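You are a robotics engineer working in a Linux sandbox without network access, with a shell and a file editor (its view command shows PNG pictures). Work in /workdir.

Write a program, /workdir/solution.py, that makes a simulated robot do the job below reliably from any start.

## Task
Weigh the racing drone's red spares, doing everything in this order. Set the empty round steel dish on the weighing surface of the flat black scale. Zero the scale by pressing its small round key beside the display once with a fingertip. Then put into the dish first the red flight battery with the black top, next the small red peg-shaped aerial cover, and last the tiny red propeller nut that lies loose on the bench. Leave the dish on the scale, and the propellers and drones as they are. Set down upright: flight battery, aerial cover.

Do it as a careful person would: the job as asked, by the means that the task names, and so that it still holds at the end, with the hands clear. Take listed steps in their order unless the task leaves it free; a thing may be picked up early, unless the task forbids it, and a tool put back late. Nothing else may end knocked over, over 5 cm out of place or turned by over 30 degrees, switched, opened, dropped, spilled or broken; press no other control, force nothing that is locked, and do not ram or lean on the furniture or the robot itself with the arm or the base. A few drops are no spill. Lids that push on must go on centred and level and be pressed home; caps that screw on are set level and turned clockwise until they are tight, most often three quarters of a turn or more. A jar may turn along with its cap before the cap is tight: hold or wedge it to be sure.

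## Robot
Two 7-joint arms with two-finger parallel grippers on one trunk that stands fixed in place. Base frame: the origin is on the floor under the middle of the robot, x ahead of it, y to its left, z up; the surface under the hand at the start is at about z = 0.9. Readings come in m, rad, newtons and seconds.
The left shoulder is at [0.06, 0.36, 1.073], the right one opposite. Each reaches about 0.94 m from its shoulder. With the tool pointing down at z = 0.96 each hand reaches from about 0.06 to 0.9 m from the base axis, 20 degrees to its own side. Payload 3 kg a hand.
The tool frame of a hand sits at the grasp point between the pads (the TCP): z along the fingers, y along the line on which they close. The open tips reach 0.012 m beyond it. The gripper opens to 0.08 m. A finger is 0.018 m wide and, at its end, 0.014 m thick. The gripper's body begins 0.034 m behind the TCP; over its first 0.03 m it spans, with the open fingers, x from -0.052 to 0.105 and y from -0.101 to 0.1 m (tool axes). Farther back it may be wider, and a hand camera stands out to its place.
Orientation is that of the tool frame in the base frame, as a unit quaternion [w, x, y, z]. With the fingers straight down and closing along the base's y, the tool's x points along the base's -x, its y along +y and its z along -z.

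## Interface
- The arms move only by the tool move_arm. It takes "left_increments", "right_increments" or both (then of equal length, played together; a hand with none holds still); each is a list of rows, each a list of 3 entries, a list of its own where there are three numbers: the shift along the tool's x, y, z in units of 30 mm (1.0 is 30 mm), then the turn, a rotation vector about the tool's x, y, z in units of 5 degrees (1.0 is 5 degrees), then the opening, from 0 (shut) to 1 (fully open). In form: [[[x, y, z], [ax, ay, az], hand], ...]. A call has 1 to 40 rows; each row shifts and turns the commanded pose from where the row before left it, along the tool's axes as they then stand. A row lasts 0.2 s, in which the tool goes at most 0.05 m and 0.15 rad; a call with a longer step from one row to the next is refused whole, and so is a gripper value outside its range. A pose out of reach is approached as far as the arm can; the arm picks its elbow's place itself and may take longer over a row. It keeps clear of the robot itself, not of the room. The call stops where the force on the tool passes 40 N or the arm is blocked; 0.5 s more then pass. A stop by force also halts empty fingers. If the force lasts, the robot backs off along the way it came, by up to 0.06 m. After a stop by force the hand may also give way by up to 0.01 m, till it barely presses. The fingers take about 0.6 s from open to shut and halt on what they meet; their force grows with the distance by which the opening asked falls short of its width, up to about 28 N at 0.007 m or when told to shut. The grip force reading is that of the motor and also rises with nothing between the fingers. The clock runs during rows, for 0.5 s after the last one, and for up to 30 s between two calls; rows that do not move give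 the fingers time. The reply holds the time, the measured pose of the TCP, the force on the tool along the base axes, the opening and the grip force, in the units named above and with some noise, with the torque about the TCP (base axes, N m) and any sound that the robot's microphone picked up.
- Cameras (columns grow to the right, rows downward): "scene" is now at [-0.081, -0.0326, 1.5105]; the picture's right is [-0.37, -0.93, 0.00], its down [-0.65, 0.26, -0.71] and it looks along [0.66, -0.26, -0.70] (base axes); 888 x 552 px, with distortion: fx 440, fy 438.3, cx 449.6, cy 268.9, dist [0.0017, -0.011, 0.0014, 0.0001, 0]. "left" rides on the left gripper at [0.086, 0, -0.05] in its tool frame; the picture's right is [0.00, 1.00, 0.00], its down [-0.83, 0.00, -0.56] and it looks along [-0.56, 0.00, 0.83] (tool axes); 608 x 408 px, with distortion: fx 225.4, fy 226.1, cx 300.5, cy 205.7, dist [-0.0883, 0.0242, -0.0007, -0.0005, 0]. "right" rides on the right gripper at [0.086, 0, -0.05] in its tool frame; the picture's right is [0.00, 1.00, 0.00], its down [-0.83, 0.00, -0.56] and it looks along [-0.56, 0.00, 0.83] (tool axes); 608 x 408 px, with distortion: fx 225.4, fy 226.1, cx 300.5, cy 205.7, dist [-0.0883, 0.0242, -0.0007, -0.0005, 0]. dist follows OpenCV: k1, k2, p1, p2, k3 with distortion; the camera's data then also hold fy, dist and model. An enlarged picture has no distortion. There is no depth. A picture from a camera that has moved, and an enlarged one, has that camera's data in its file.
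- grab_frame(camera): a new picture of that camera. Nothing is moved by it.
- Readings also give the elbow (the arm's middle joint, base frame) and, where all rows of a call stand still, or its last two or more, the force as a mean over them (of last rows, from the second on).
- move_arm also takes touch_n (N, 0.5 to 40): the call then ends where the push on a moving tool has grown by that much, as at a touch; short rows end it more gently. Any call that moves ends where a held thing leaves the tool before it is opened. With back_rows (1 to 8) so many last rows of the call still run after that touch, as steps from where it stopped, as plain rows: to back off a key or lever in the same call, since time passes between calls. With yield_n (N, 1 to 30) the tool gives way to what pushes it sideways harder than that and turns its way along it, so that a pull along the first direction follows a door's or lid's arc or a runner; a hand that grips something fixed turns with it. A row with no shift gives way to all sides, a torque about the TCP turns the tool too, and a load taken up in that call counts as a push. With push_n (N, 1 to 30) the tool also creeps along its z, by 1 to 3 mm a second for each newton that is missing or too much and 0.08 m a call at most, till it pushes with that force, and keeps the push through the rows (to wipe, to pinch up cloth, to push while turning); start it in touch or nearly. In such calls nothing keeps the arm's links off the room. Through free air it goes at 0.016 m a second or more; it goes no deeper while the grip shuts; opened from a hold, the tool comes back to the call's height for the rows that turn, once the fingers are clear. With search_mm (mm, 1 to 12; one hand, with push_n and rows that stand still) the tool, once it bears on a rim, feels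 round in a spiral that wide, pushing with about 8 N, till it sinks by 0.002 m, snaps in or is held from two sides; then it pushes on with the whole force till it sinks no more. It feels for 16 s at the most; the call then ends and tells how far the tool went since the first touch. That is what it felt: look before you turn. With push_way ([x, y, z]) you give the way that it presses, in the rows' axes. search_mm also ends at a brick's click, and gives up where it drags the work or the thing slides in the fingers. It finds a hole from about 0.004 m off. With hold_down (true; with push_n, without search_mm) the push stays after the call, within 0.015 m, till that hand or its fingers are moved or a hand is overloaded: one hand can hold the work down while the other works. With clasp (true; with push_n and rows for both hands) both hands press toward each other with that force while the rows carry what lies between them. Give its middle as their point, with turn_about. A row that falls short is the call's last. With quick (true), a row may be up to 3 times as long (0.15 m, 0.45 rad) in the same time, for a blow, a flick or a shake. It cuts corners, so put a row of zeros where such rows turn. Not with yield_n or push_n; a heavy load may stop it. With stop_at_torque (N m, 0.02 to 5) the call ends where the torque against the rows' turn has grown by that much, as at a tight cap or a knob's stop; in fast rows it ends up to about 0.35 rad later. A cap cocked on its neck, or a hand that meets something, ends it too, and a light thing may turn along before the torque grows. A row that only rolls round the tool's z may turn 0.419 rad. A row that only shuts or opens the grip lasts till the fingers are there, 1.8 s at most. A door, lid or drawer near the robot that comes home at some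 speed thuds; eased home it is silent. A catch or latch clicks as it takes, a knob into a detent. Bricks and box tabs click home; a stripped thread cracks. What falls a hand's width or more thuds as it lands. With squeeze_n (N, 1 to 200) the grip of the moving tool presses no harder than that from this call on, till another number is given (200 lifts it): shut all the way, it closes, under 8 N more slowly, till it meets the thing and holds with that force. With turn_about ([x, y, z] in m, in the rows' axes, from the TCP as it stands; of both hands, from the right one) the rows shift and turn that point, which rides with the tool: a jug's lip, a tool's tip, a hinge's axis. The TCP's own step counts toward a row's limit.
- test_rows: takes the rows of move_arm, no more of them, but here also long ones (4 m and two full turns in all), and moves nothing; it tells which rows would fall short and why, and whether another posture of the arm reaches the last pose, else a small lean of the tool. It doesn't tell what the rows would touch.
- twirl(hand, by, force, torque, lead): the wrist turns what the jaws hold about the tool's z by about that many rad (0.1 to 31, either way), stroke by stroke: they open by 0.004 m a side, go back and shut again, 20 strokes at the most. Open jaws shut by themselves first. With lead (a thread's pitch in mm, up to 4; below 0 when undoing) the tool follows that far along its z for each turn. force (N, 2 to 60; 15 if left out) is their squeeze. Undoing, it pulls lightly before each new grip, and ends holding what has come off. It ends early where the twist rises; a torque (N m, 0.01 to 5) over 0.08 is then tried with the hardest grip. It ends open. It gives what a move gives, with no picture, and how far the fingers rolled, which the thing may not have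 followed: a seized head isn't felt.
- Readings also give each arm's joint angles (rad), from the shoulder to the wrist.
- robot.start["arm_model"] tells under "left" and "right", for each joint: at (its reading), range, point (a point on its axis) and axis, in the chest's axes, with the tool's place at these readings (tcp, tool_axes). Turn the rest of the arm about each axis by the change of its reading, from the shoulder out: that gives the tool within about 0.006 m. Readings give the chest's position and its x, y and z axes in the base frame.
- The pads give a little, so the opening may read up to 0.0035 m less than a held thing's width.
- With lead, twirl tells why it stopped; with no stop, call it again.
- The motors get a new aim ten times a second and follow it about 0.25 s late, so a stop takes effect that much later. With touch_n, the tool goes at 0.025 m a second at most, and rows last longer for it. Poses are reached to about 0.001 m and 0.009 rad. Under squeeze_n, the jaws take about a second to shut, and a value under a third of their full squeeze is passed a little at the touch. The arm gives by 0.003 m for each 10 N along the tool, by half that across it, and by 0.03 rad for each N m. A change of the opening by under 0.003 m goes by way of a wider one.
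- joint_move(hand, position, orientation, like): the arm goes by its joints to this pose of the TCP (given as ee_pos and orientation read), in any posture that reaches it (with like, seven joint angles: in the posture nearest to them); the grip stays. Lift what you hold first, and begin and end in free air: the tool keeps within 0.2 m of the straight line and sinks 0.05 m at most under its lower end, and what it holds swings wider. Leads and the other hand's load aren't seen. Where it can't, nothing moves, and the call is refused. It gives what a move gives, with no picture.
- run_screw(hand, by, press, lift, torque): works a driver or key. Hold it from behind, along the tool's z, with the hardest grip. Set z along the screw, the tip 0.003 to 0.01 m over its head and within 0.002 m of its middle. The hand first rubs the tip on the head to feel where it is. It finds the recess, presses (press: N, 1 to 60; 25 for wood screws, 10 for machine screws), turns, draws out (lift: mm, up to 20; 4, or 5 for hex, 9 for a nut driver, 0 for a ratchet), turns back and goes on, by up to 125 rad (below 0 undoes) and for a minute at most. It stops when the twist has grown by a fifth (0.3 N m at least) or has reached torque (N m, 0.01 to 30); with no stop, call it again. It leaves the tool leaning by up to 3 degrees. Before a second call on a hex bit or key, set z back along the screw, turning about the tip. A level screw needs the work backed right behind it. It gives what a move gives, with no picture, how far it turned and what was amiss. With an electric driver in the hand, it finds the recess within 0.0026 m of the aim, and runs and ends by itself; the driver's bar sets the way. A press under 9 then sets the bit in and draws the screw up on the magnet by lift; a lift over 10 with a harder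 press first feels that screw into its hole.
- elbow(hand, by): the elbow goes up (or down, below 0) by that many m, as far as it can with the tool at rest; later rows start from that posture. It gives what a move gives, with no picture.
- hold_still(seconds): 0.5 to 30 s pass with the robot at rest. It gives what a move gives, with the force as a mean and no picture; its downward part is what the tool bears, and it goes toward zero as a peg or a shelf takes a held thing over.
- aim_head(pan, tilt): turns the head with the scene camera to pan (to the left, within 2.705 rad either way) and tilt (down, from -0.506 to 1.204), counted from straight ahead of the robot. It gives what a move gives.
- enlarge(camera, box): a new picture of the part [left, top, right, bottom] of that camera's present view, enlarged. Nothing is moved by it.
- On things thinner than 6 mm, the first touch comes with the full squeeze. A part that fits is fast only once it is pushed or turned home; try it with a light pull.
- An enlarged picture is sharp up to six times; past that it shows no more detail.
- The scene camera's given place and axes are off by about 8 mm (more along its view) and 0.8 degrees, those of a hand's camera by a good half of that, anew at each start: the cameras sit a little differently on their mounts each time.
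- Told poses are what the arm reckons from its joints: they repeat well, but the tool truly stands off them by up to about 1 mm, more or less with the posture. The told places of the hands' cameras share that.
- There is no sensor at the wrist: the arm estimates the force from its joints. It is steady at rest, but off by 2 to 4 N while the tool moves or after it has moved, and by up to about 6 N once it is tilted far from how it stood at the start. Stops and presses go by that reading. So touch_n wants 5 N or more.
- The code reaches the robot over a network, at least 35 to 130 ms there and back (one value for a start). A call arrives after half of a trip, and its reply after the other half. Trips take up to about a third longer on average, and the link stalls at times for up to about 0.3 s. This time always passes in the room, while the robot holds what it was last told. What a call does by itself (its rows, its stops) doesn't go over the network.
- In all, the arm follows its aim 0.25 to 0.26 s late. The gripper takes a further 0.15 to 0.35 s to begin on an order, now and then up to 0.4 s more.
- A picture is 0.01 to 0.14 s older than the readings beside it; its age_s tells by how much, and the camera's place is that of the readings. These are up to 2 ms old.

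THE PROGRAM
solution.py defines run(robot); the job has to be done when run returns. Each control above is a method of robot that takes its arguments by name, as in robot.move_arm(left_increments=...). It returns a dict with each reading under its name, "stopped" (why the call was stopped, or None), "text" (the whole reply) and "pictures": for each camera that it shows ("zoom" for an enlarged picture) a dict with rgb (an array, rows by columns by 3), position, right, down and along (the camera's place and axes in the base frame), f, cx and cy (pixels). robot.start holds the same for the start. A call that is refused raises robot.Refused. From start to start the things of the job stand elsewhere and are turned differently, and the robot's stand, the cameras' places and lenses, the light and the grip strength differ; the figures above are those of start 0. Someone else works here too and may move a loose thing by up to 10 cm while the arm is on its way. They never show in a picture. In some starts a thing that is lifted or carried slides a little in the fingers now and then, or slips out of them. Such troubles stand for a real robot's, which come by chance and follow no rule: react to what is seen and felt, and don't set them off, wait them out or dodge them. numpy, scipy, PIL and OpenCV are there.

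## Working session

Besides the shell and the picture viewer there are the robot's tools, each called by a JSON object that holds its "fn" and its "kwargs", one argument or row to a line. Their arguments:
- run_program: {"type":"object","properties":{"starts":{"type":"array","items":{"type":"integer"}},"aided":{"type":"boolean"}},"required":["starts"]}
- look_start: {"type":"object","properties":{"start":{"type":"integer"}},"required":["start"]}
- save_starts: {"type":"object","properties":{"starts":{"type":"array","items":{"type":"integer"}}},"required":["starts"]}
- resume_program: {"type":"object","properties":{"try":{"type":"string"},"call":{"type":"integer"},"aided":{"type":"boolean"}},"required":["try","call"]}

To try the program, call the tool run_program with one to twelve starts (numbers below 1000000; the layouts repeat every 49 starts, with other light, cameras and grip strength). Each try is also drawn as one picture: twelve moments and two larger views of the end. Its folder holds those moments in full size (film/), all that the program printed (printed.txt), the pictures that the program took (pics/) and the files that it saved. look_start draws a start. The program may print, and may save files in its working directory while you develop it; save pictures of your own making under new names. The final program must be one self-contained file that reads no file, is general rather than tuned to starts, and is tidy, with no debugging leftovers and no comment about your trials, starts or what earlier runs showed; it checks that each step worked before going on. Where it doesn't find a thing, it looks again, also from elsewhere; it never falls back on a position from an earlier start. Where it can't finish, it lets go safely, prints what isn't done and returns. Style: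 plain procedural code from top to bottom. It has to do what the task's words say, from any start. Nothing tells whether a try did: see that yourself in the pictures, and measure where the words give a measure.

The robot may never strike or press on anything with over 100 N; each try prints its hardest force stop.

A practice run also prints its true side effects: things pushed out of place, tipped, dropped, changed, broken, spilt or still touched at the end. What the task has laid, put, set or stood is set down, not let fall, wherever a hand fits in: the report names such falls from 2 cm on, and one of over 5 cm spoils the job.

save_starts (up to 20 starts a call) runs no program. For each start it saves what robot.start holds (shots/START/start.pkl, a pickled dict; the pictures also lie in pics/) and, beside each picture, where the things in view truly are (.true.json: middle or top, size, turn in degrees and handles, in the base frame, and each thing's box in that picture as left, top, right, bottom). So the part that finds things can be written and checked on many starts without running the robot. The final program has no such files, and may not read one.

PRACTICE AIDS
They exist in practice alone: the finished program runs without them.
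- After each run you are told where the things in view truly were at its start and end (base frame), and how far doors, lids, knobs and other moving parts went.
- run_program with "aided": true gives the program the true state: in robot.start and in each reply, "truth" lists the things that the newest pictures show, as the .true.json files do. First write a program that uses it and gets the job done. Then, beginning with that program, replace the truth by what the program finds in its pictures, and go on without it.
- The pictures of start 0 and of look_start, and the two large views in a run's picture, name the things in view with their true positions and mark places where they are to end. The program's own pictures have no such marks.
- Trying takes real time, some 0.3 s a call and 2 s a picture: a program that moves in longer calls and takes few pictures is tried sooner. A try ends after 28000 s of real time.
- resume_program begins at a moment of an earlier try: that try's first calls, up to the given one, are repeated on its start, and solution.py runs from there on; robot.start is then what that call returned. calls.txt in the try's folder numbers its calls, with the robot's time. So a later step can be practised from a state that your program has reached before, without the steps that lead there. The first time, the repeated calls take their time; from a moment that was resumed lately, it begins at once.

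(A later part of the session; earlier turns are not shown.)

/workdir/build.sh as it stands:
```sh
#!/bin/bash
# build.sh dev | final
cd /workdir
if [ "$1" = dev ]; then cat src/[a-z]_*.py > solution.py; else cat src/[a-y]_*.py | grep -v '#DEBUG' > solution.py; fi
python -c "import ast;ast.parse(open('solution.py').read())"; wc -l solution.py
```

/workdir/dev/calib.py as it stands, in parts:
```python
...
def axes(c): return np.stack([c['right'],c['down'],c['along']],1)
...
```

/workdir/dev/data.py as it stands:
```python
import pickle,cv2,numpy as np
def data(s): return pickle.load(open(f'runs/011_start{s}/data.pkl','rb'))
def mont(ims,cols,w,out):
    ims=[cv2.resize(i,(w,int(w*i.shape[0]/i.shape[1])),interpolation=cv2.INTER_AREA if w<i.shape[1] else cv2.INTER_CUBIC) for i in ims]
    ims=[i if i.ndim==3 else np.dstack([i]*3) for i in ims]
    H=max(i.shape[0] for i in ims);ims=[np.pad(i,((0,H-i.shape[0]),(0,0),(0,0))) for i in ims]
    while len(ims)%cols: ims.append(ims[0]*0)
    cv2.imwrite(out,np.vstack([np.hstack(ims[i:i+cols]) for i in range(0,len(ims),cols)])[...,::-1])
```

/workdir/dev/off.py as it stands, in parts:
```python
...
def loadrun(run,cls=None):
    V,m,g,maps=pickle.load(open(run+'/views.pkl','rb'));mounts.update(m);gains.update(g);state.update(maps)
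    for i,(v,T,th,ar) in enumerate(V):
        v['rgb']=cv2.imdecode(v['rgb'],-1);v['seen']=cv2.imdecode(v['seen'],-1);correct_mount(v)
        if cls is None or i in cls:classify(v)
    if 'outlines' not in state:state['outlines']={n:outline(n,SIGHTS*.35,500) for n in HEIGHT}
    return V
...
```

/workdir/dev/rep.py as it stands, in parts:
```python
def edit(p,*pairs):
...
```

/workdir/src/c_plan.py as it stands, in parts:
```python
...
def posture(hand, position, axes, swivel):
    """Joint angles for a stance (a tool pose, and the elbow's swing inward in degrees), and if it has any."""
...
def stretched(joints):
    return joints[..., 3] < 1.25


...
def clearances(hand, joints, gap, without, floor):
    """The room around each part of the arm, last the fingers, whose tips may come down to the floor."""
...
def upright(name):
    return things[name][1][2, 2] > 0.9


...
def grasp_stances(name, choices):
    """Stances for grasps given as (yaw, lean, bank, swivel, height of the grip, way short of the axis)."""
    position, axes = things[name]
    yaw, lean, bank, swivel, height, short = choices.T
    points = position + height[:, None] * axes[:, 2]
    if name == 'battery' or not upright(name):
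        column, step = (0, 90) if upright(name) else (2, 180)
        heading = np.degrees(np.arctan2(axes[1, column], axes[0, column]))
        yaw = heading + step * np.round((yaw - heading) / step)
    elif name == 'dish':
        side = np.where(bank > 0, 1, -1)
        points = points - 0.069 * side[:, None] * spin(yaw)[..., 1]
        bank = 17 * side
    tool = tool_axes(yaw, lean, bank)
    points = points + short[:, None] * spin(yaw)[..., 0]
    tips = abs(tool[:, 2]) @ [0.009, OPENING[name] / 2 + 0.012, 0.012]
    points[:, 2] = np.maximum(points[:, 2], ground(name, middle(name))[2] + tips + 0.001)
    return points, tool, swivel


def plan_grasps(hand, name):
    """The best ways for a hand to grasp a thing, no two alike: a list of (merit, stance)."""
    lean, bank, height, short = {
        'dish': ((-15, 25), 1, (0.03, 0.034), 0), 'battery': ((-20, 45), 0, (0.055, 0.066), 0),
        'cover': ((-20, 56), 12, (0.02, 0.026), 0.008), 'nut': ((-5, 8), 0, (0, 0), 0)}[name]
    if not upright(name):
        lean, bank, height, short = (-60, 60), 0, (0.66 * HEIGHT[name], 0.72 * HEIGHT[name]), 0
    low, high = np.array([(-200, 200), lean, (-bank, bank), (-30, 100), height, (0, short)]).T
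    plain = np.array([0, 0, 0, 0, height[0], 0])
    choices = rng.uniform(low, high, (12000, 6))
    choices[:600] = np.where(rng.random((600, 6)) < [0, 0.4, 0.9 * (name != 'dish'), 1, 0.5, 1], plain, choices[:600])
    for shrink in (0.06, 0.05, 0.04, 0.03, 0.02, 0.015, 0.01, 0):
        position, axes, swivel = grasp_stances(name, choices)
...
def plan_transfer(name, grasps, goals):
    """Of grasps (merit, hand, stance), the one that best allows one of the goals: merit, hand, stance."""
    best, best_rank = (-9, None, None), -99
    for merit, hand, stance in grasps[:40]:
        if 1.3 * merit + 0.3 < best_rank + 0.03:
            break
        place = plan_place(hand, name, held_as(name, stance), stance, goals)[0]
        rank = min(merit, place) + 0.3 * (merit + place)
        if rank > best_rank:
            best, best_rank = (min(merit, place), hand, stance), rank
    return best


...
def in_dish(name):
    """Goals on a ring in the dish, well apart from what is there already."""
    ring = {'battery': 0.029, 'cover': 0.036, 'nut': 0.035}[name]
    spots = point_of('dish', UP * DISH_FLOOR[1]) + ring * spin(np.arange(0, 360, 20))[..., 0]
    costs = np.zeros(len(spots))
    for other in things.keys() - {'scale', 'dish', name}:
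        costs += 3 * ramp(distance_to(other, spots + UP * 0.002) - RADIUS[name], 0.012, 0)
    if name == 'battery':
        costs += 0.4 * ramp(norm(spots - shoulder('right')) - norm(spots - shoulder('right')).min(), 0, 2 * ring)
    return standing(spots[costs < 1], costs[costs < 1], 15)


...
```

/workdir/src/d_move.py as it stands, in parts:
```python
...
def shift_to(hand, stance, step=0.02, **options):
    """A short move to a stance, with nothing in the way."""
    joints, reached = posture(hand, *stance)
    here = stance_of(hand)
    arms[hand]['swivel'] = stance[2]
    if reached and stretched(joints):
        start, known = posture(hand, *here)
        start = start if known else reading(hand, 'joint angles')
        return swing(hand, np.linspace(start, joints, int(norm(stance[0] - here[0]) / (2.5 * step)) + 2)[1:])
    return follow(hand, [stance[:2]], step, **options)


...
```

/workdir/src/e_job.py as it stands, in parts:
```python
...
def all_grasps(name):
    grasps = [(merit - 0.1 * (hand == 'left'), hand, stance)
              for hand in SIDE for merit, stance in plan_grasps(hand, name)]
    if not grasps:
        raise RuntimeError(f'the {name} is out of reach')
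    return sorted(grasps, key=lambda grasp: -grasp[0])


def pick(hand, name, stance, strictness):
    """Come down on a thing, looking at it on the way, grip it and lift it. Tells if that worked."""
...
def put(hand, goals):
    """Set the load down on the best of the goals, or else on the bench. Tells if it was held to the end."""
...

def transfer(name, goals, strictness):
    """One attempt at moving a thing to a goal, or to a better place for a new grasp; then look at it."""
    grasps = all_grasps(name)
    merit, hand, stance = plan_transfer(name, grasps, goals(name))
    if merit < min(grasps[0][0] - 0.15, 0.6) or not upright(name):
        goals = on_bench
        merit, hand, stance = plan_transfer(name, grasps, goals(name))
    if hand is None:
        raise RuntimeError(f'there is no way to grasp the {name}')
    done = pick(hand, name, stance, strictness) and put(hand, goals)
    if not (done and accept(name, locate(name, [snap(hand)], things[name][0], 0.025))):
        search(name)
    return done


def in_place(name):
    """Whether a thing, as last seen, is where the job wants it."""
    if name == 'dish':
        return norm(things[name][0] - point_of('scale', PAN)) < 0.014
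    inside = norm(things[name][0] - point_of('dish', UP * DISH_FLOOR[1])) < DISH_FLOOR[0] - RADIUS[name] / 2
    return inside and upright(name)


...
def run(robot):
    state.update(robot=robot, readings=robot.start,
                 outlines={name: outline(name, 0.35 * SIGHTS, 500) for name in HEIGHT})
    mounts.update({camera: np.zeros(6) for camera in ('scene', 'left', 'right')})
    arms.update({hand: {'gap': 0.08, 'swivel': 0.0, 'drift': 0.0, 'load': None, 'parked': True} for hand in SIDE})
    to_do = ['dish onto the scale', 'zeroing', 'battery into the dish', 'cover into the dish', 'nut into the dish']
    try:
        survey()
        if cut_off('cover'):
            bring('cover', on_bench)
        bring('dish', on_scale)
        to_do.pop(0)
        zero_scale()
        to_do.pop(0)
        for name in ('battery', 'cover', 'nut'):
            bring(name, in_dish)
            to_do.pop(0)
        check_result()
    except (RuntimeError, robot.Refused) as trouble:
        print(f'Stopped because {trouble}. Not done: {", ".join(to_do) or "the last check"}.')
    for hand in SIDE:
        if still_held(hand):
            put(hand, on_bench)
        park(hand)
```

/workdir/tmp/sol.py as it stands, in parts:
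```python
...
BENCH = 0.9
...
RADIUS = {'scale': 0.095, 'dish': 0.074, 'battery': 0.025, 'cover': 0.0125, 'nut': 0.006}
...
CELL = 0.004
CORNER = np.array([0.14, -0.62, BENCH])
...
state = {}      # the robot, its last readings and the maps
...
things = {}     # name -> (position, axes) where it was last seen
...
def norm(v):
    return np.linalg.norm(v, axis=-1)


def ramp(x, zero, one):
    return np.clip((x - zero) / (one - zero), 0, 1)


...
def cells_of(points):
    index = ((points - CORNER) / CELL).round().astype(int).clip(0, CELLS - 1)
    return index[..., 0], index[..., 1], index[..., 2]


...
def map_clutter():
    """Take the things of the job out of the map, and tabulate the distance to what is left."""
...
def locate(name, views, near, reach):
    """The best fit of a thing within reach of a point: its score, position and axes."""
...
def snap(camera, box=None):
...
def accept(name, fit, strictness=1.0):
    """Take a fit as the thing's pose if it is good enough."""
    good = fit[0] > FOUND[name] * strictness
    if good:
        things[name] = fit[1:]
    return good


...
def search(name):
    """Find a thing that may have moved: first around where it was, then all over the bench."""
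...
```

```bash
cd /workdir && cat src/b_pictures.py src/z_dev.py; cat dev/sum.sh dev/rep.py dev/off.py dev/v2.py
```

```text
# ---------------------------------------------------------------- pictures

def make_view(camera, picture):
    """An undistorted picture with its camera's data and a mask of the usable pixels."""
    lens = np.array([[picture['f'], 0, picture['cx']],
                     [0, picture.get('fy', picture['f']), picture['cy']], [0, 0, 1.0]])
    distortion = np.array(picture.get('dist', np.zeros(5)), float)
    rgb = cv2.undistort(np.asarray(picture['rgb'], np.uint8), lens, distortion)
    view = {'camera': camera, 'lens': lens, 'rgb': rgb, 'seen': np.ones(rgb.shape[:2], np.uint8),
            'position': np.array(picture['position'], float),
            'axes': np.column_stack([picture['right'], picture['down'], picture['along']])}
    correct_mount(view)
    return view


def correct_mount(view):
    error = mounts[view['camera']]
    view['eye'] = view['position'] + view['axes'] @ error[:3]
    view['matrix'] = view['lens'] @ (view['axes'] @ Rotation.from_rotvec(error[3:]).as_matrix()).T


def project(view, points):
    pixel = (points - view['eye']) @ view['matrix'].T
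    return pixel[..., :2] / np.maximum(pixel[..., 2:], 1e-3)


def pixels(view, points):
    """Rows and columns of points in a view, and which of them it shows."""
    pixel = project(view, points).round().astype(int)
    height, width = view['seen'].shape
    row, column = pixel[..., 1].clip(0, height - 1), pixel[..., 0].clip(0, width - 1)
    return row, column, (row == pixel[..., 1]) & (column == pixel[..., 0]) & (view['seen'][row, column] > 0)


def mask_fingers(view, position, axes, gap):
    for side in (-1, 1):
        corners = np.array([(x, side * (gap / 2 + y), z)
                            for z, wide, thick in ((0.013, 0.011, 0.017), (-0.034, 0.015, 0.045))
                            for x in (-wide, wide) for y in (-0.002, thick)])
        outline = cv2.convexHull(project(view, position + corners @ axes.T).astype(np.int32))
        cv2.fillConvexPoly(view['seen'], outline, 0)


def calibrate(views):
    """Find how the cameras sit on their mounts: rays to the same feature have to meet."""
    sift, features = cv2.SIFT_create(contrastThreshold=0.015, enable_precise_upscale=True), []
    for view in views:
        grey = 255 * (cv2.cvtColor(view['rgb'], cv2.COLOR_RGB2GRAY) / 255) ** 0.7
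        keys, codes = sift.detectAndCompute(grey.astype(np.uint8), view['seen'])
        features.append(([(*key.pt, 1) for key in keys], np.sqrt(codes / codes.sum(1, keepdims=True))))
    pairs, spots = [], []
    for i, j in itertools.combinations(range(len(views)), 2):
        if norm(views[i]['eye'] - views[j]['eye']) > 0.02:
            for best, second in cv2.BFMatcher().knnMatch(features[i][1], features[j][1], k=2):
                if best.distance < 0.75 * second.distance:
                    pairs.append((i, j))
                    spots.append((features[i][0][best.queryIdx], features[j][0][best.trainIdx]))
    pairs, spots = np.array(pairs), np.array(spots)

    def misses(errors):
        mounts.update(zip(mounts, errors.reshape(3, 6)))
        for view in views:
            correct_mount(view)
        rays = unit(apply(np.linalg.inv([view['matrix'] for view in views])[pairs], spots))
        base = np.diff(np.array([view['eye'] for view in views])[pairs], axis=1)
        skew = dot(np.cross(rays[:, 0], rays[:, 1]), base[:, 0])[:, 0]
        return np.r_[225 * skew / norm(norm(np.cross(base, rays))), errors / 0.02]

    errors = np.zeros(18)
    for limit in (10, 1.5, 0.8):
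        good = abs(misses(errors)[:len(pairs)]) < limit
        pairs, spots = pairs[good], spots[good]
        errors = least_squares(misses, errors, loss='soft_l1', f_scale=0.3, x_scale=0.005).x
    misses(errors)


def white_balance(views):
    """Channel gains that give the bench, which fills most of these views, its beige."""
    points = lattice(np.arange(0.35, 0.85, 0.01), np.arange(-0.3, 0.3, 0.01), [BENCH])
    colours = []
    for view in views:
        row, column, shown = pixels(view, points)
        colours.append(view['rgb'][row, column][shown] + 0.5)
    colours = np.vstack(colours)
    colours = colours[(colours[:, 1] > 105) & (colours[:, 1] < 215)]
    return np.median((colours[:, 1:2] + [14, 0, -21]) / colours, 0).astype(np.float32)


RED, DARK, PALE, GREEN, GLOSSY, STEEL, EDGE, BARE, NOT_RED, PLAIN = range(10)


def classify(view):
    """Give each pixel its share in the classes above."""
    view['colour'] = cv2.GaussianBlur(view['rgb'].astype(np.float32), (0, 0), 0.7) * gains[view['camera']]
    r, g, b = cv2.split(view['colour'])
    tinge = g - (r + b) / 2
    red = ramp((r - 1.5 * g + 0.5 * b) / (r + 25), 0.1, 0.38)
    bare = (ramp((r - b) / np.minimum(0.2 * g + 3, 17), 0.75, 1.25) * ramp(r - b, 60, 50)
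            * ramp(abs(tinge - 3), 11, 7) * ramp(g, 32, 45) * (1 - red))
    steel = (1 - bare) * (1 - red)
    dark = steel * ramp(g, 110, 60)
    green = ramp(tinge, 3, 8) * ramp(g - r, 0, 5) * ramp(g - r, 40, 30) * ramp(g, 60, 90)
    light = cv2.GaussianBlur(np.log(g + 30), (0, 0), 0.6)
    edge = cv2.magnitude(cv2.Sobel(light, -1, 1, 0), cv2.Sobel(light, -1, 0, 1))
    edge = cv2.GaussianBlur(ramp(edge, 0.1, 0.5), (0, 0), 1.5)
    view['classes'] = (255 * cv2.merge([
        red, dark, (1 - red) * ramp(g, 60, 100), green, (steel * (1 - green) + dark) / 2, steel * (1 - 0.6 * edge),
        edge, bare, 1 - red, (1 - red) * (1 - 0.7 * steel * ramp(g, 80, 45))])).astype(np.uint8)


# ---------------------------------------------------------------- the map of the clutter

def stereo_points(first, second):
    """Points on whatever is not bare bench, from two views side by side."""
    base = second['eye'] - first['eye']
    right, focal = unit(base), 300
    down = unit(np.cross(first['matrix'][2], right))
    level = np.array([[focal, 0, 500], [0, focal, 270], [0, 0, 1]]) @ [right, down, np.cross(right, down)]
    pair = [cv2.warpPerspective((255 * ramp(view['colour'], 0, 255) ** 0.6).astype(np.uint8),
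                                level @ np.linalg.inv(view['matrix']), (900, 540)) for view in (first, second)]
    matcher = cv2.StereoSGBM_create(0, 96, 5, 300, 2400, 1, uniquenessRatio=12, speckleWindowSize=60,
                                    speckleRange=1, mode=cv2.STEREO_SGBM_MODE_HH)
    shift = matcher.compute(*pair) / 16
    row, column = np.nonzero(shift > 15)
    depth = focal * norm(base) / shift[row, column]
    points = first['eye'] + depth[:, None] * np.c_[column, row, np.ones(len(row))] @ np.linalg.inv(level).T
    for view in (first, second):
        row, column, shown = pixels(view, points)
        points = points[shown & (ndimage.maximum_filter(view['classes'][..., BARE], 3)[row, column] < 128)]
    return points


def cells_of(points):
    index = ((points - CORNER) / CELL).round().astype(int).clip(0, CELLS - 1)
    return index[..., 0], index[..., 1], index[..., 2]


def seen_through(views, points):
    """In how many of the views bare bench shows at these points."""
    count = np.zeros(len(points), int)
    for view in views:
        row, column, shown = pixels(view, points)
        count += shown & (ndimage.minimum_filter(view['classes'][..., BARE], 3)[row, column] > 128)
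    return count


def map_heights(views):
    """The height of the clutter over each cell of the bench, and where the bench is bare."""
    hits, votes = np.zeros(CELLS, np.uint8), np.zeros(CELLS, np.uint8)
    for first, second in zip(views[::2], views[1::2]):
        points = stereo_points(first, second)
        hit = np.zeros(CELLS, np.uint8)
        hit[cells_of(points[((points > CORNER) & (points < CORNER + CELL * CELLS)).all(1)])] = 1
        hits += hit
        votes += ndimage.maximum_filter(hit, (1, 1, 3))
    cells = np.argwhere((votes >= 2) & (2 * hits > ndimage.maximum_filter(hits, (1, 1, 5))))
    cells = cells[seen_through(views, CORNER + CELL * cells) < 3]
    full = np.zeros(CELLS, np.float32)
    full[tuple(cells.T)] = 1
    cells = cells[ndimage.uniform_filter(full, 5)[tuple(cells.T)] * 125 > 6.5]
    state['heights'] = np.zeros(CELLS[:2])
    np.maximum.at(state['heights'], (cells[:, 0], cells[:, 1]), CELL * cells[:, 2])
    state['bare'] = seen_through(views, bench_cells().reshape(-1, 3)).reshape(CELLS[:2]) >= 3


def bench_cells():
    return CORNER + CELL * lattice(range(CELLS[0]), range(CELLS[1]), [0]).reshape(*CELLS[:2], 3)


def map_clutter():
    """Take the things of the job out of the map, and tabulate the distance to what is left."""
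    for name, (position, axes) in things.items():
        if name == 'scale':
            under = distance_to(name, bench_cells()) < 0.008
        else:
            under = norm(bench_cells() - position) < RADIUS[name] + (0.005 if name == 'cover' else 0.012)
        low = under & (state['heights'] < min(HEIGHT[name] + 0.035, 0.082))
        state['heights'][low], state['bare'][low] = 0, True
        patches = ndimage.label(state['heights'], np.ones((3, 3)))[0]
        state['heights'][~np.isin(patches, patches[~under])] = 0    # what is higher stays only if it reaches over from outside
    levels = CELL * np.arange(CELLS[2])
    filled = (levels <= state['heights'][..., None]) & (state['heights'][..., None] > 0)
    state['room'] = ndimage.distance_transform_edt(~filled, CELL).astype(np.float32)


# ---------------------------------------------------------------- finding the things

def outline(name, eyes, rays):
    """Cast rays from each eye (in the thing's frame) at a thing.

    Gives the points where they hit it or just pass it, and the class that a picture should show
    there; rays that pass far off come last, with the class -1.
    """
    margin = {'scale': 0.008, 'dish': 0.008, 'battery': 0.005}.get(name, 0.0035)
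    centre = UP * HEIGHT[name] / 2
    reach = np.hypot(RADIUS[name] * (1.25 if name == 'scale' else 1), centre[2]) + margin
    sight = unit(centre - eyes)[:, None]
    across = unit(np.cross(sight, [0.31, 0.53, 0.79]))
    k = np.random.default_rng(0).permutation(rays)[:, None]
    points = centre + reach * np.sqrt(k / rays) * (np.cos(2.39996 * k) * across
                                                   + np.sin(2.39996 * k) * np.cross(sight, across))
    way = unit(points - eyes[:, None])
    points = points - reach * way
    nearest, miss = points.copy(), np.ones(points.shape[:2])
    for _ in range(32):
        distance = solid(name, points)
        closer = distance < miss
        nearest[closer], miss[closer] = points[closer], distance[closer]
        points += way * (np.maximum(distance, reach / 25) * (distance > 1e-4))[..., None]
    x, y, z = np.moveaxis(nearest, -1, 0)
    paint, backdrop = RED, NOT_RED
    if name == 'scale':
        paint, backdrop = np.where((abs(x - DISPLAY[0]) < 0.0125) & (abs(y) < 0.03), GREEN, GLOSSY), BARE
    elif name == 'dish':
        ring = (z > HEIGHT[name] - 0.002) | (np.hypot(np.hypot(x, y) - DISH_FLOOR[0], z - DISH_FLOOR[1]) < 0.0015)
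        paint, backdrop = np.where(ring, EDGE, STEEL), BARE
    elif name == 'battery':
        label = (abs(y) > 0.016) & (abs(x) < 0.0155)
        black = (abs(z - 0.0355) > 0.033) | (label & (abs(z - 0.039) > 0.023))
        paint, backdrop = np.where(black, DARK, np.where(label, PALE, RED)), PLAIN
    paint = np.where(miss <= 1e-4, paint, np.where(miss < margin, backdrop, -1))
    order = np.argsort(paint < 0, axis=1, kind='stable')[:, :(paint >= 0).sum(1).max()]
    return np.take_along_axis(nearest, order[..., None], 1), np.take_along_axis(paint, order, 1)


def agreement(view, positions, axes, points, paint):
    """How well one view shows an outline in each of these poses: 0 to 1, or -1 out of sight."""
    row, column, shown = pixels(view, positions[:, None] + points @ axes.transpose(0, 2, 1))
    value = view['classes'][row, column, paint]
    score, weights, around = 0, 1e-6, 1
    for kind in np.flatnonzero(np.bincount(paint.ravel() + 1)[1:]):
        used = shown & (paint == kind)
        area = used.sum(1)
        share = (value * used).sum(1) / np.maximum(255 * area, 1)
        if kind >= BARE:
            around = 0.7 + 0.3 * share if kind == BARE else share ** 2
        else:
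            weight = (paint == kind).sum(1) * {RED: 3, EDGE: 8, GREEN: 10}.get(kind, 1)
            score, weights = score + weight * np.log(0.05 + 0.95 * share), weights + weight
    in_sight = (shown & (paint >= 0)).sum(1) > 0.6 * (paint >= 0).sum(1)
    return np.where(in_sight, np.exp(score / weights) * around, -1)


def consensus(scores):
    """The mean over the better views, since others may be blocked; two at least, if there are two."""
    scores = -np.sort(-np.array(scores), 0)
    needed = np.maximum(np.ceil((scores >= 0).sum(0) * 0.6), min(2, len(scores)))
    return (scores.clip(0) * (np.arange(len(scores))[:, None] < needed)).sum(0) / needed


def resting_poses(name):
    """The ways a thing can rest: its axes, and the height of its middle over the ground."""
    yaws = {'scale': range(0, 360, 15), 'battery': range(0, 180, 20)}.get(name, [0])
    poses = [(spin(yaw), HEIGHT[name] / 2) for yaw in yaws]
    lying = {'battery': [(90, 0, 0.019), (90, 90, 0.019)], 'cover': [(100, 0, 0.01)]}.get(name, [])
    return poses + [(turn('ZYZ', yaw, tip, roll), height)
                    for tip, roll, height in lying for yaw in range(0, 360, 30)]


def refine(name, views, position, axes, spread, normal=UP):
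    """Slide and turn a pose in the plane with that normal till it fits best: score, position, axes."""
    centre = UP * HEIGHT[name] / 2
    pivot = position + axes @ centre
    views = [view for view in views if pixels(view, pivot)[2]] or views
    swing = 0.1 if name == 'scale' else 0.25 * (name == 'battery' or axes[:, 2] @ normal < 0.9)
    for shrink in (1, 0.7, 0.45, 0.3, 0.15):
        angles = np.unique(np.linspace(-swing, swing, 5)) * shrink
        turned = Rotation.from_rotvec(angles[:, None] * normal).as_matrix() @ axes
        which = np.arange(150) % len(turned)
        pivots = pivot + np.cross(rng.normal(size=(150, 3)), normal) * spread * shrink
        pivots[:len(turned)] = pivot
        scores = []
        for view in views:
            points, paint = outline(name, (view['eye'] - pivot) @ turned + centre, 500 + 3000 // len(views))
            scores.append(agreement(view, pivots - turned[which] @ centre, turned[which], points[which], paint[which]))
        score = consensus(scores)
        pivot, axes = pivots[score.argmax()], turned[which[score.argmax()]]
    return score.max(), pivot - axes @ centre, axes


def locate(name, views, near, reach):
    """The best fit of a thing within reach of a point: its score, position and axes."""
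    step = min(RADIUS[name] / 3, 0.012 if name == 'scale' else 0.006)
    ticks = np.arange(-reach, reach, step)
    spots = ground(name, near + lattice(ticks, ticks, [0]))
    kind, hints, looks = {'scale': GLOSSY, 'dish': STEEL}.get(name, RED), 0, 0
    for view in views:
        row, column, shown = pixels(view, spots + UP * min(HEIGHT[name] / 2, 0.025))
        hint = (shown & (view['classes'][row, column, kind] > 80)).reshape(len(ticks), -1)
        hints = hints + ndimage.maximum_filter(hint, 9 if name == 'battery' else 3).ravel() * shown
        looks = looks + shown
    clutter = ndimage.minimum_filter(state['heights'], 5)[cells_of(spots)[:2]]
    spots = spots[(hints > 0.4 * looks) & (clutter < HEIGHT[name] + 0.02)]
    if not len(spots):
        return 0, None, None
    views = sorted(views, key=lambda view: -pixels(view, spots)[2].mean())
    rests = resting_poses(name)
    axes = np.repeat([rest[0] for rest in rests], len(spots), 0)
    positions = np.vstack([spots + UP * rest[1] for rest in rests]) - axes @ (UP * HEIGHT[name] / 2)
    points, paint = state['outlines'][name]
    for count, used in ((100, views[:4]), (400, views)):
        score = []
        for part in np.array_split(np.arange(len(axes)), len(axes) // 1500 + 1):
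            sides = [(apply(axes[part].transpose(0, 2, 1), view['eye'] - positions[part]) @ SIGHTS.T).argmax(1)
                     for view in used]
            score.append(consensus([agreement(view, positions[part], axes[part], points[k, :count], paint[k, :count])
                                    for view, k in zip(used, sides)]))
        best = np.argsort(-np.concatenate(score))[:800]
        positions, axes = positions[best], axes[best]
    fits = []
    while len(positions) and len(fits) < 3:
        fits.append(refine(name, views, positions[0], axes[0], step))
        other = (norm(positions - positions[0]) > RADIUS[name]) | (abs(axes[:, 2] - axes[0, 2]).max(1) > 0.5)
        positions, axes = positions[other], axes[other]
    state['fits'] = fits  #DEBUG
    return max(fits, key=lambda fit: fit[0])




# ---- development shim
import pickle, time, traceback
np.set_printoptions(precision=3, suppress=True, linewidth=220)
_LOG = open('log.txt', 'w')
_T = {}; _V = []; _S = []
_N = {'scale': 'kitchen scale', 'dish': 'steel parts dish', 'battery': 'flight battery', 'cover': 'aerial cover', 'nut': 'propeller nut'}
def _log(*a):
    print('%5.0f' % state['readings']['time'], *a, file=_LOG, flush=True)
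def _desc(h, st):
    if st is None: return 'None'
    y, b, l = Rotation.from_matrix(st[1] @ np.diag([-1., 1, -1])).as_euler('ZXY', degrees=True)
    return '%s %s y%.0f l%.0f b%.0f s%.0f' % (h[0], np.round(st[0], 4).tolist(), y, l, b, st[2])
def _true(n):
    t = _T.get(_N[n])
    return '' if not t else 'TRUE %s yaw %s tilt %s foot %s' % (t['centre'], t.get('yaw'), t.get('tilt'), t['foot_top_z'][0])
class _Robot:
    def __init__(s, r): s.r = r; s.start = r.start; s.Refused = r.Refused; s.n = 0
    def __getattr__(s, k):
        def f(**a):
            s.n += 1
            try: r = getattr(s.r, k)(**a)
            except s.Refused as e:
                _log('   REFUSED', k, e); raise
            for t in r.get('truth') or []:
                if t['name'] == 'propeller nut':
                    if not gains and t['centre'][2] > .92: _S.append(t['centre'])
                    if abs(t['centre'][1]) > .33 or any(norm(np.subtract(c, t['centre'])) < .008 for c in _S): continue
                o = _T.get(t['name']); held = [_N[arms[h]['load'][0]] for h in arms if arms[h]['load']]
                if o and t['name'] in _N.values() and t['name'] not in held and norm(np.subtract(o['centre'], t['centre'])) > .004: _log('SHIFT', t['name'], o['centre'], t['centre'], t.get('tilt'))
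                _T[t['name']] = t
            if k in ('move_arm', 'joint_move') and gains:
                h = a.get('hand') or list(a)[0].split('_')[0]; state['readings'] = r; st = stance_of(h)
                q = reading(h, 'joint angles'); F = frames(h, q); u = unit(F[4][0] - F[0][0]); e = F[3][0] - F[0][0]; l = unit(np.cross(UP, u))
                _log('   #%d' % s.n, k[0], _desc(h, st), 'sw%.0f' % (-SIDE[h] * np.degrees(np.arctan2(e @ l, e @ np.cross(u, l)))), 'q4 %.2f' % q[3], 'gap', r[h + '_finger_gap'], 'F', r[h + '_wrist_force'], r['stopped'] or '', *[l for l in r['text'].split('\n') if 'heard' in l])
            return r
        return f
def _wrap(name, before=None, after=None):
    g = globals()[name]
    def f(*a, **k):
        if before: _log(name, before(*a, **k))
        r = g(*a, **k)
        if after: _log(name, '->', after(r, *a, **k))
        return r
    globals()[name] = f
def _fit(r, n, fit, *a):
    if fit[1] is None: return n + ' nothing'
    return '%s %s %.2f %s z%s yaw %.0f %s' % (n, r, fit[0], fit[1] + fit[2][:, 2] * HEIGHT[n] / 2, np.round(fit[2][:, 2], 1), np.degrees(np.arctan2(fit[2][1, 0], fit[2][0, 0])), _true(n))
def _keep(v, *a):
    _V.append(({k: (cv2.imencode('.png', x)[1] if k in ('rgb', 'seen') else x) for k, x in v.items() if k not in ('classes', 'colour')}, dict(_T), dict(things), {h: (stance_of(h), dict(arms[h])) for h in SIDE}))
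    held = [arms[h]['load'][0] for h in SIDE if arms[h]['load'] and h == v['camera']]
    if held: _log('HELD', held[0], middle(held[0]), _true(held[0]))
    return 'view %d %s' % (len(_V) - 1, v['camera'])
def _shares(h, n, st):
    if st is None: return ''
    return np.round(1000 * clearances(h, posture(h, *st)[0], OPENING[n] - .002, n, ground(n, st[0])[2])).astype(int)
_wrap('accept', after=_fit); _wrap('snap', after=_keep)
_wrap('pick', lambda h, n, st, k: '%s %s %s' % (n, _desc(h, st), _shares(h, n, st)), lambda r, *a: r)
_wrap('put', lambda h, g: g.__name__, lambda r, *a: r); _wrap('search', lambda n: n); _wrap('lower', lambda h: _shares(h, arms[h]['load'][0], raised(h, stance_of(h), -.025)))
_wrap('plan_transfer', after=lambda r, n, g, *a: '%s %.2f of %.2f' % (n, r[0], g[0][0]))
_wrap('cut_off', after=lambda r, n: '%s %s' % (r, np.round(state['cut'], 2))); _wrap('read_display', after=lambda r: '%s %.2f' % (r, state['green'])); _wrap('press_key', after=lambda r: r)
_wrap('travel', after=lambda r, h, g: 'ok' if r else 'FAILED ' + _desc(h, g))
def _route(r, h, g):
    n = arms[h]['load'] and arms[h]['load'][0]
    return '%s level %.3f corners %d %s' % (n, r[0][0][0][2], len(r[1]), np.round(1000 * clearances(h, between(r[1], .05), float(reading(h, 'finger_gap')), n, BENCH).min(0)).astype(int))
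_wrap('route', after=_route)
_run = run
def run(robot):
    t = time.time()
    try: _run(_Robot(robot))
    except Exception: traceback.print_exc(); _log(traceback.format_exc())
    if 'dish' in things:
        c = project(state['head'], middle('dish') + UP * .02); state['robot'].enlarge(camera='scene', box=[int(c[0] - 89), int(c[1] - 55), int(c[0] + 89), int(c[1] + 55)])
    for n in _N: _log('END', n, _true(n))
    _log('real %.0f cpu %.0f' % (time.time() - t, time.process_time()))
    pickle.dump((_V, dict(mounts), dict(gains), {k: state.get(k) for k in ('heights', 'bare')}), open('views.pkl', 'wb'))
#!/bin/bash
for d in "$@"; do echo "== $d"; grep -E "${P:-False|FAILED|search|pick [a-z]|on_bench|lower|REFUSED|cut_off|SHIFT|left the tool|blocked|limit|Trace|real|thud}" $d/log.txt | sed -E 's/ +/ /g; s/TRUE/T/; s/z\[0\. 0\. 1\.\]//; s/\(the readings.*//; s/; the commanded.*//' | cut -c1-170; done
def edit(p,*pairs):
    s=open('src/'+p).read()
    for a,b in zip(pairs[::2],pairs[1::2]):
        if isinstance(a,tuple):
            i=s.index(a[0]);j=s.index(a[1],i+1) if a[1] else len(s);s=s[:i]+b+s[j:]
        else:
            assert s.count(a)==1,(s.count(a),a);s=s.replace(a,b)
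    open('src/'+p,'w').write(s)
import pickle,sys,time,glob
src=''.join(open(f).read() for f in sorted(glob.glob('src/[a-y]_*.py')))
open('tmp/sol.py','w').write(src);sys.path.insert(0,'tmp')
from sol import *
import sol
from data import mont
np.set_printoptions(precision=3,suppress=True,linewidth=220)
NAME={'scale':'kitchen scale','dish':'steel parts dish','battery':'flight battery','cover':'aerial cover','nut':'propeller nut'}
GAP={'survey':.08,'aerial':.04,'flight':.07,'kitchen':0,'propeller':.03,'steel':.03}
def load(s,run='012'):
    D=pickle.load(open(f'runs/{run}_start{s}/data.pkl','rb'));mounts.update(pickle.load(open(f'tmp/mount2_{s}.pkl','rb')))
    V=[make_view(c,p) for t,c,p,T in D]
    for c in mounts:gains[c]=white_balance([v for v,d in zip(V,D) if v['camera']==c and d[0][:4] in('head','surv')])
    for v,d in zip(V,D):
        classify(v)
        if v['camera']!='scene':
            R=v['axes']@np.array([[0,1,0],[-.829,0,-.559],[-.559,0,.829]]);mask_fingers(v,v['position']-R@[.086,0,-.05],R,.004 if run=='012' else GAP[d[0].split()[0]])
    if 'outlines' not in state:t=time.time();state['outlines']={n:outline(n,SIGHTS*.35,500) for n in HEIGHT};print('outlines',time.time()-t)
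    return D,V
def true(T,n):
    t=T[NAME[n]];R=spin(t['yaw']-(90 if n=='scale' else 0));p=np.r_[t['centre'][:2],t['foot_top_z'][0]]
    return p-(R@[0,.0033,0] if n=='battery' else 0),R
def err(T,n,f):
    if f[1] is None:return 'none'
    p,R=true(T,n);a=np.degrees(np.arctan2(*(R.T@f[2])[1::-1,0]));a=(a+90)%180-90 if n=='battery' else a if n=='scale' else 0
    return '%s %.2f/%.2f (%.1f %.1f) %s%s'%(n[:4],f[0],sorted([0]+[g[0] for g in state['fits']])[-2],*((f[1]-p)[:2]*1000),'%.1fd'%a if a else '',' LYING' if f[2][2,2]<.9 else '')
COL={RED:(255,0,0),DARK:(0,0,255),PALE:(255,255,255),GREEN:(0,255,0),GLOSSY:(0,0,255),STEEL:(0,255,255),EDGE:(255,0,255)}
def overlay(v,n,p,R,size=300):
    X=p+R@(UP*HEIGHT[n]/2);u=project(v,X);k=1.4*np.hypot(RADIUS[n],HEIGHT[n]/2)*v['lens'][0,0]/((X-v['eye'])@v['matrix'][2])/(size/2)
    M=np.array([[k,0,u[0]-size/2*k],[0,k,u[1]-size/2*k]]);im=cv2.warpAffine((255*(v['rgb']/255)**.7).astype(np.uint8),M,(size,size),flags=cv2.WARP_INVERSE_MAP|cv2.INTER_CUBIC)
    P,c=outline(n,((v['eye']-p)@R)[None],5000)
    for q,cc in zip(((project(v,p+P[0]@R.T)-u)/k+size/2).astype(int),c[0]):
        if cc in COL and q.min()>=0 and q.max()<size:im[q[1],q[0]]=COL[cc]
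    return im
def loadrun(run,cls=None):
    V,m,g,maps=pickle.load(open(run+'/views.pkl','rb'));mounts.update(m);gains.update(g);state.update(maps)
    for i,(v,T,th,ar) in enumerate(V):
        v['rgb']=cv2.imdecode(v['rgb'],-1);v['seen']=cv2.imdecode(v['seen'],-1);correct_mount(v)
        if cls is None or i in cls:classify(v)
    if 'outlines' not in state:state['outlines']={n:outline(n,SIGHTS*.35,500) for n in HEIGHT}
    return V
def bright(v):return (255*(v['rgb']/255)**.7).astype(np.uint8)
from off import *
V=loadrun('runs/015_start12',[]);things.update(V[30][2]);map_clutter()
print((clearances('left',np.load(sys.argv[1]),.036,'cover',BENCH)*1000).round())
```

```bash
cd /workdir && cat > dev/m1.py <<'E'
from off import *
V=loadrun('runs/015_start12',[]);things.update(V[30][2]);map_clutter()
H=state['heights']
im=cv2.applyColorMap((255*np.clip(H/.2,0,1)**.5).astype(np.uint8),cv2.COLORMAP_TURBO);im[H==0]=(255,255,255)
im=cv2.resize(im,None,fx=3,fy=3,interpolation=0)
for n,(p,R) in things.items():
    c=(p-CORNER)/CELL*3;cv2.circle(im,(int(c[1]),int(c[0])),int(RADIUS[n]/CELL*3),(0,0,0),1)
cv2.imwrite('tmp/map.png',im[::-1,::-1])
p=things['cover'][0];i,j,_=cells_of(p);print(p)
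print((H[i-26:i+6:2,j-8:j+24:2][::-1,::-1]*1000).astype(int))
E
python dev/m1.py; ls runs/015_start12 runs/015_start12/film
```

```text
[0.926 0.023 0.9  ]
[[ 0  0  0  0  0  0  0  0  0  0  0  0  0  0  0  0]
 [ 0  0  0  0  0  0  0  0  0  0  0  0  0  0  0  0]
 [ 0  0  0  0  0  0  0  0  0  0  0  0  0  0  0  0]
 [ 0  0  0  0  0  0  0  0  0  0  0  0  0  0  4  4]
 [ 0  0  0  8  8  8 12 12  0  0  0  0  4  4  4  4]
 [ 0  0  0  4  4  8  8  4  4  4  0  4  4  4  4  4]
 [ 0  0  0  0  8 12  4 12  4  8  4  4  4  4  8  0]
 [12  0  0  0  0  0  8 16  8  4  4  8  8  0  0  0]
 [16  8  0  0  0  0  0  0  0  4  4  4  0  0  0  0]
 [16  0  0  0  0  0  0  0  0 12 16  4  0  0  0  0]
 [20  4  0  0  0  0  0  0  0  4  8  8  0  0  0  0]
 [ 8 12  4  0  4  4  4  0  0  8  0  0  0  0  0  0]
 [ 0  8  8  4  4  8  8 12 12  8  4  4  0  0  0  0]
 [ 0  4  8 12 16  4  4  8 12  8  4  4  0  0  0  0]
 [ 4  4  0  0  4 12  4  4  4  8  8 12  0  0  0  0]
 [ 4  4  0  0  0  0  0  0  0  0  0 12  0  0  0  0]]
runs/015_start12:
calls.txt
film
film.png
log.txt
pics
printed.txt
solution.py
views.pkl

runs/015_start12/film:
00_0s.png
01_9s.png
02_25s.png
03_36s.png
04_47s.png
05_61s.png
06_77s.png
07_89s.png
08_131s.png
09_146s.png
10_172s.png
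11_188s.png
```

View /workdir/tmp/map.png

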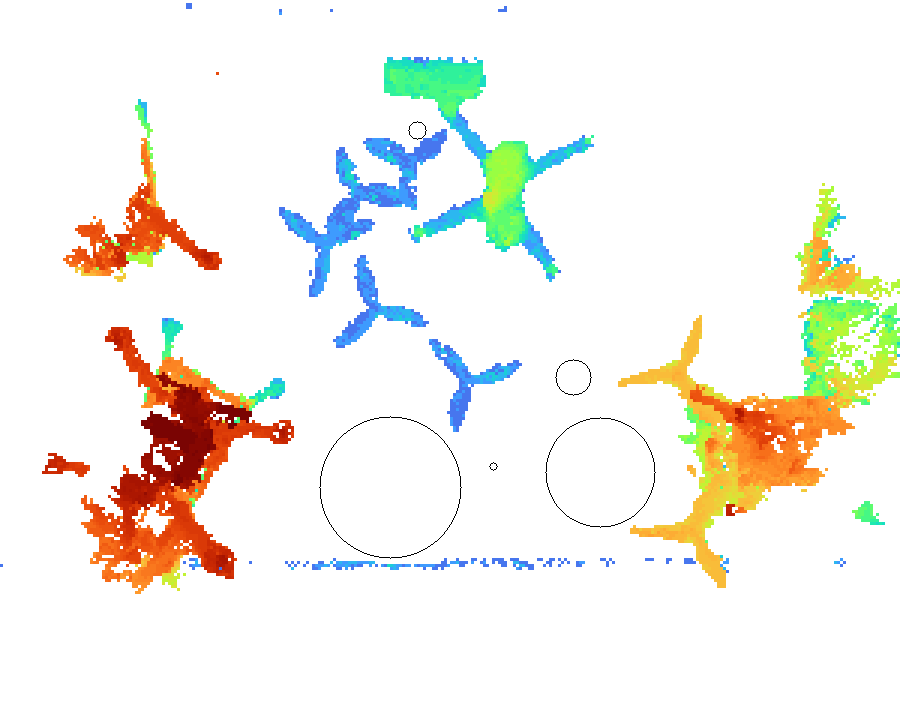

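View /workdir/start0/pics/000_scene.png

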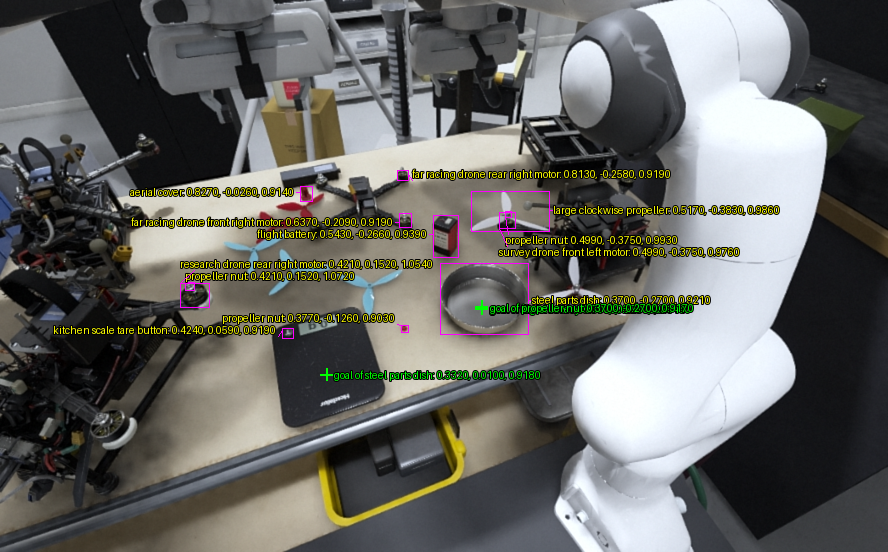

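```bash
cd /workdir && cat > tmp/e.py <<'E'
import sys;sys.path.insert(0,'dev')
from rep import edit
edit('c_plan.py',
"'cover': ((-20, 56), 12, (0.02, 0.026), 0.008)","'cover': ((-20, 64), 12, (0.02, 0.026), 0.0065)",
"{'battery': 0.029, 'cover': 0.036, 'nut': 0.035}","{'battery': 0.031, 'cover': 0.036, 'nut': 0.038}")
edit('d_move.py',
"    if reached and stretched(joints):\n        start, known","    if reached and stretched(joints) and (norm(stance[0] - here[0]) > 0.06 or abs(stance[2] - here[2]) > 1):\n        start, known")
E
python tmp/e.py; cat > dev/m2.py <<'E'
from off import *
V=loadrun('runs/015_start12',[]);things.update(V[30][2]);map_clutter()
things['cover']=(np.array([.927,.024,.9]),np.eye(3))
def d(st):
    y, b, l = Rotation.from_matrix(st[1] @ np.diag([-1., 1, -1])).as_euler('ZXY', degrees=True)
    q=posture('left',*st)[0]
    return 'short %.4f z %.4f y%.0f l%.0f b%.0f s%.0f q4 %.2f q7 %.2f q2 %.2f %s'%(norm((st[0]-things['cover'][0])[:2]),st[0][2],y,l,b,st[2],q[3],q[6],q[1],np.round(1000*clearances('left',q,.036,'cover',BENCH)))
for k in range(4):
    g=plan_grasps('left','cover')
    for m,st in g[:3]:print('%.2f'%m,d(st))
    print()
E
python dev/m2.py
```

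```text
-0.76 short 0.0065 z 0.9259 y140 l59 b-7 s85 q4 0.70 q7 1.99 q2 1.65 [77. 11. 10. 31. 33. 25.  6.  4.]
-0.89 short 0.0065 z 0.9255 y160 l54 b12 s86 q4 0.66 q7 -3.60 q2 1.65 [77. 10.  9. 35. 33. 39.  6.  6.]
-0.93 short 0.0065 z 0.9252 y162 l55 b11 s81 q4 0.65 q7 -3.59 q2 1.63 [77. 10.  9. 38. 26. 36.  5.  6.]

-0.75 short 0.0065 z 0.9260 y141 l59 b-8 s84 q4 0.69 q7 1.99 q2 1.64 [78. 11. 10. 32. 33. 24.  6.  4.]
-0.88 short 0.0064 z 0.9260 y162 l54 b12 s84 q4 0.66 q7 -3.57 q2 1.64 [77. 10. 10. 37. 29. 38.  6.  6.]
-0.91 short 0.0065 z 0.9260 y162 l55 b8 s82 q4 0.65 q7 -3.57 q2 1.64 [77.  9.  9. 39. 24. 38.  6.  8.]

-0.77 short 0.0065 z 0.9260 y141 l58 b-8 s86 q4 0.69 q7 2.01 q2 1.65 [78. 10. 10. 31. 34. 25.  6.  4.]
-0.86 short 0.0065 z 0.9260 y160 l54 b12 s86 q4 0.66 q7 -3.60 q2 1.65 [77. 10. 10. 36. 33. 39.  6.  6.]
-0.88 short 0.0065 z 0.9260 y162 l55 b12 s82 q4 0.66 q7 -3.60 q2 1.63 [78. 10. 10. 38. 27. 37.  5.  6.]

-0.76 short 0.0065 z 0.9260 y140 l58 b-10 s85 q4 0.69 q7 1.97 q2 1.64 [78. 11. 10. 32. 33. 23.  6.  3.]
-0.88 short 0.0065 z 0.9260 y161 l55 b9 s83 q4 0.66 q7 -3.60 q2 1.64 [78.  9. 10. 39. 27. 38.  6.  7.]
-0.90 short 0.0065 z 0.9260 y162 l55 b12 s81 q4 0.66 q7 -3.59 q2 1.63 [78. 10. 10. 39. 26. 36.  5.  6.]
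```

```bash
cd /workdir && cat > tmp/e.py <<'E'
import sys;sys.path.insert(0,'dev')
from rep import edit
edit('c_plan.py',
"    points = position + height[:, None] * axes[:, 2]\n",
"    height = height - 0.0035 * ramp(short, 0.0045, 0.0065)      # fingers that barely reach must grip lower\n    points = position + height[:, None] * axes[:, 2]\n")
E
python tmp/e.py; python dev/m2.py; sed 's/^for k in range(4)/COMFORT[6]=.008;COMFORT[7]=.004\nfor k in range(2)/' dev/m2.py > dev/m3.py; python dev/m3.py
```

```text
-1.04 short 0.0065 z 0.9226 y160 l54 b9 s86 q4 0.65 q7 -3.60 q2 1.66 [76.  7.  8. 35. 28. 36.  4.  6.]
-1.12 short 0.0046 z 0.9251 y141 l62 b-0 s85 q4 0.68 q7 2.01 q2 1.65 [74.  5.  4. 25. 30. 26.  2.  5.]
-1.15 short 0.0065 z 0.9225 y162 l55 b12 s85 q4 0.65 q7 -3.59 q2 1.66 [77.  6.  9. 36. 23. 33.  4.  6.]

-1.03 short 0.0057 z 0.9240 y141 l58 b-9 s86 q4 0.67 q7 2.02 q2 1.66 [76.  8.  7. 32. 29. 20.  4.  2.]
-1.03 short 0.0065 z 0.9225 y161 l54 b12 s86 q4 0.65 q7 -3.59 q2 1.66 [77.  8.  8. 35. 29. 35.  5.  6.]
-1.12 short 0.0062 z 0.9231 y162 l55 b11 s83 q4 0.64 q7 -3.56 q2 1.65 [77.  7.  7. 37. 22. 34.  4.  6.]

-1.04 short 0.0065 z 0.9225 y161 l54 b11 s86 q4 0.65 q7 -3.59 q2 1.66 [76.  8.  8. 35. 29. 36.  5.  6.]
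-1.04 short 0.0064 z 0.9227 y141 l57 b-12 s86 q4 0.67 q7 2.02 q2 1.66 [77.  8.  8. 33. 29. 18.  4.  2.]
-1.08 short 0.0060 z 0.9233 y161 l55 b12 s84 q4 0.65 q7 -3.59 q2 1.65 [76.  7.  7. 36. 25. 34.  4.  6.]

-1.05 short 0.0065 z 0.9225 y163 l53 b12 s86 q4 0.65 q7 -3.52 q2 1.66 [76.  7.  8. 36. 27. 36.  4.  6.]
-1.05 short 0.0058 z 0.9237 y139 l58 b-11 s86 q4 0.67 q7 1.97 q2 1.66 [76.  7.  7. 30. 30. 19.  4.  2.]
-1.16 short 0.0059 z 0.9229 y162 l56 b11 s84 q4 0.64 q7 -3.57 q2 1.66 [76.  6.  6. 36. 21. 33.  3.  6.]

-0.90 short 0.0047 z 0.9257 y143 l62 b-2 s86 q4 0.68 q7 2.02 q2 1.66 [76.  7.  7. 30. 28. 25.  2.  4.]
-1.01 short 0.0065 z 0.9215 y163 l54 b12 s85 q4 0.64 q7 -3.52 q2 1.66 [76.  7.  7. 36. 26. 35.  4.  6.]
-1.06 short 0.0063 z 0.9214 y161 l55 b12 s84 q4 0.65 q7 -3.59 q2 1.65 [76.  7.  7. 36. 23. 32.  3.  6.]

-0.98 short 0.0062 z 0.9230 y141 l58 b-10 s84 q4 0.67 q7 1.99 q2 1.65 [77.  9.  8. 32. 29. 19.  3.  2.]
-1.04 short 0.0065 z 0.9225 y162 l54 b11 s84 q4 0.65 q7 -3.57 q2 1.65 [77.  8.  8. 36. 26. 35.  4.  6.]
-1.09 short 0.0062 z 0.9230 y162 l55 b12 s83 q4 0.65 q7 -3.59 q2 1.65 [77.  7.  8. 37. 23. 33.  4.  6.]
```

```bash
cd /workdir && cat > tmp/e.py <<'E'
import sys;sys.path.insert(0,'dev')
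from rep import edit
edit('e_job.py',
("def transfer(","def in_place"),
'''def transfer(name, goals, strictness):
    """One attempt at moving a thing to a goal, or to a better place for a new grasp; then look at it."""
    grasps = all_grasps(name)
    merit, hand, stance = plan_transfer(name, grasps, goals(name))
    awkward = merit < min(grasps[0][0] - 0.15, 0.3) and name not in state['regrasped']
    if awkward or hand is None or not upright(name):
        goals = on_bench
        merit, hand, stance = plan_transfer(name, grasps, goals(name))
    if hand is None:
        raise RuntimeError(f'there is no way to grasp the {name}')
    done = pick(hand, name, stance, strictness) and put(hand, goals)
    if done and awkward:
        state['regrasped'].add(name)
    if not (done and accept(name, locate(name, [snap(hand)], things[name][0], 0.025))):
        search(name)
    return done


''',
"state.update(robot=robot, readings=robot.start,","state.update(robot=robot, readings=robot.start, regrasped=set(),")
edit('c_plan.py',"        if rank > best_rank:","        if rank > best_rank and place > -9:")
E
python tmp/e.py; ./build.sh dev
```

```text
1320 solution.py
```

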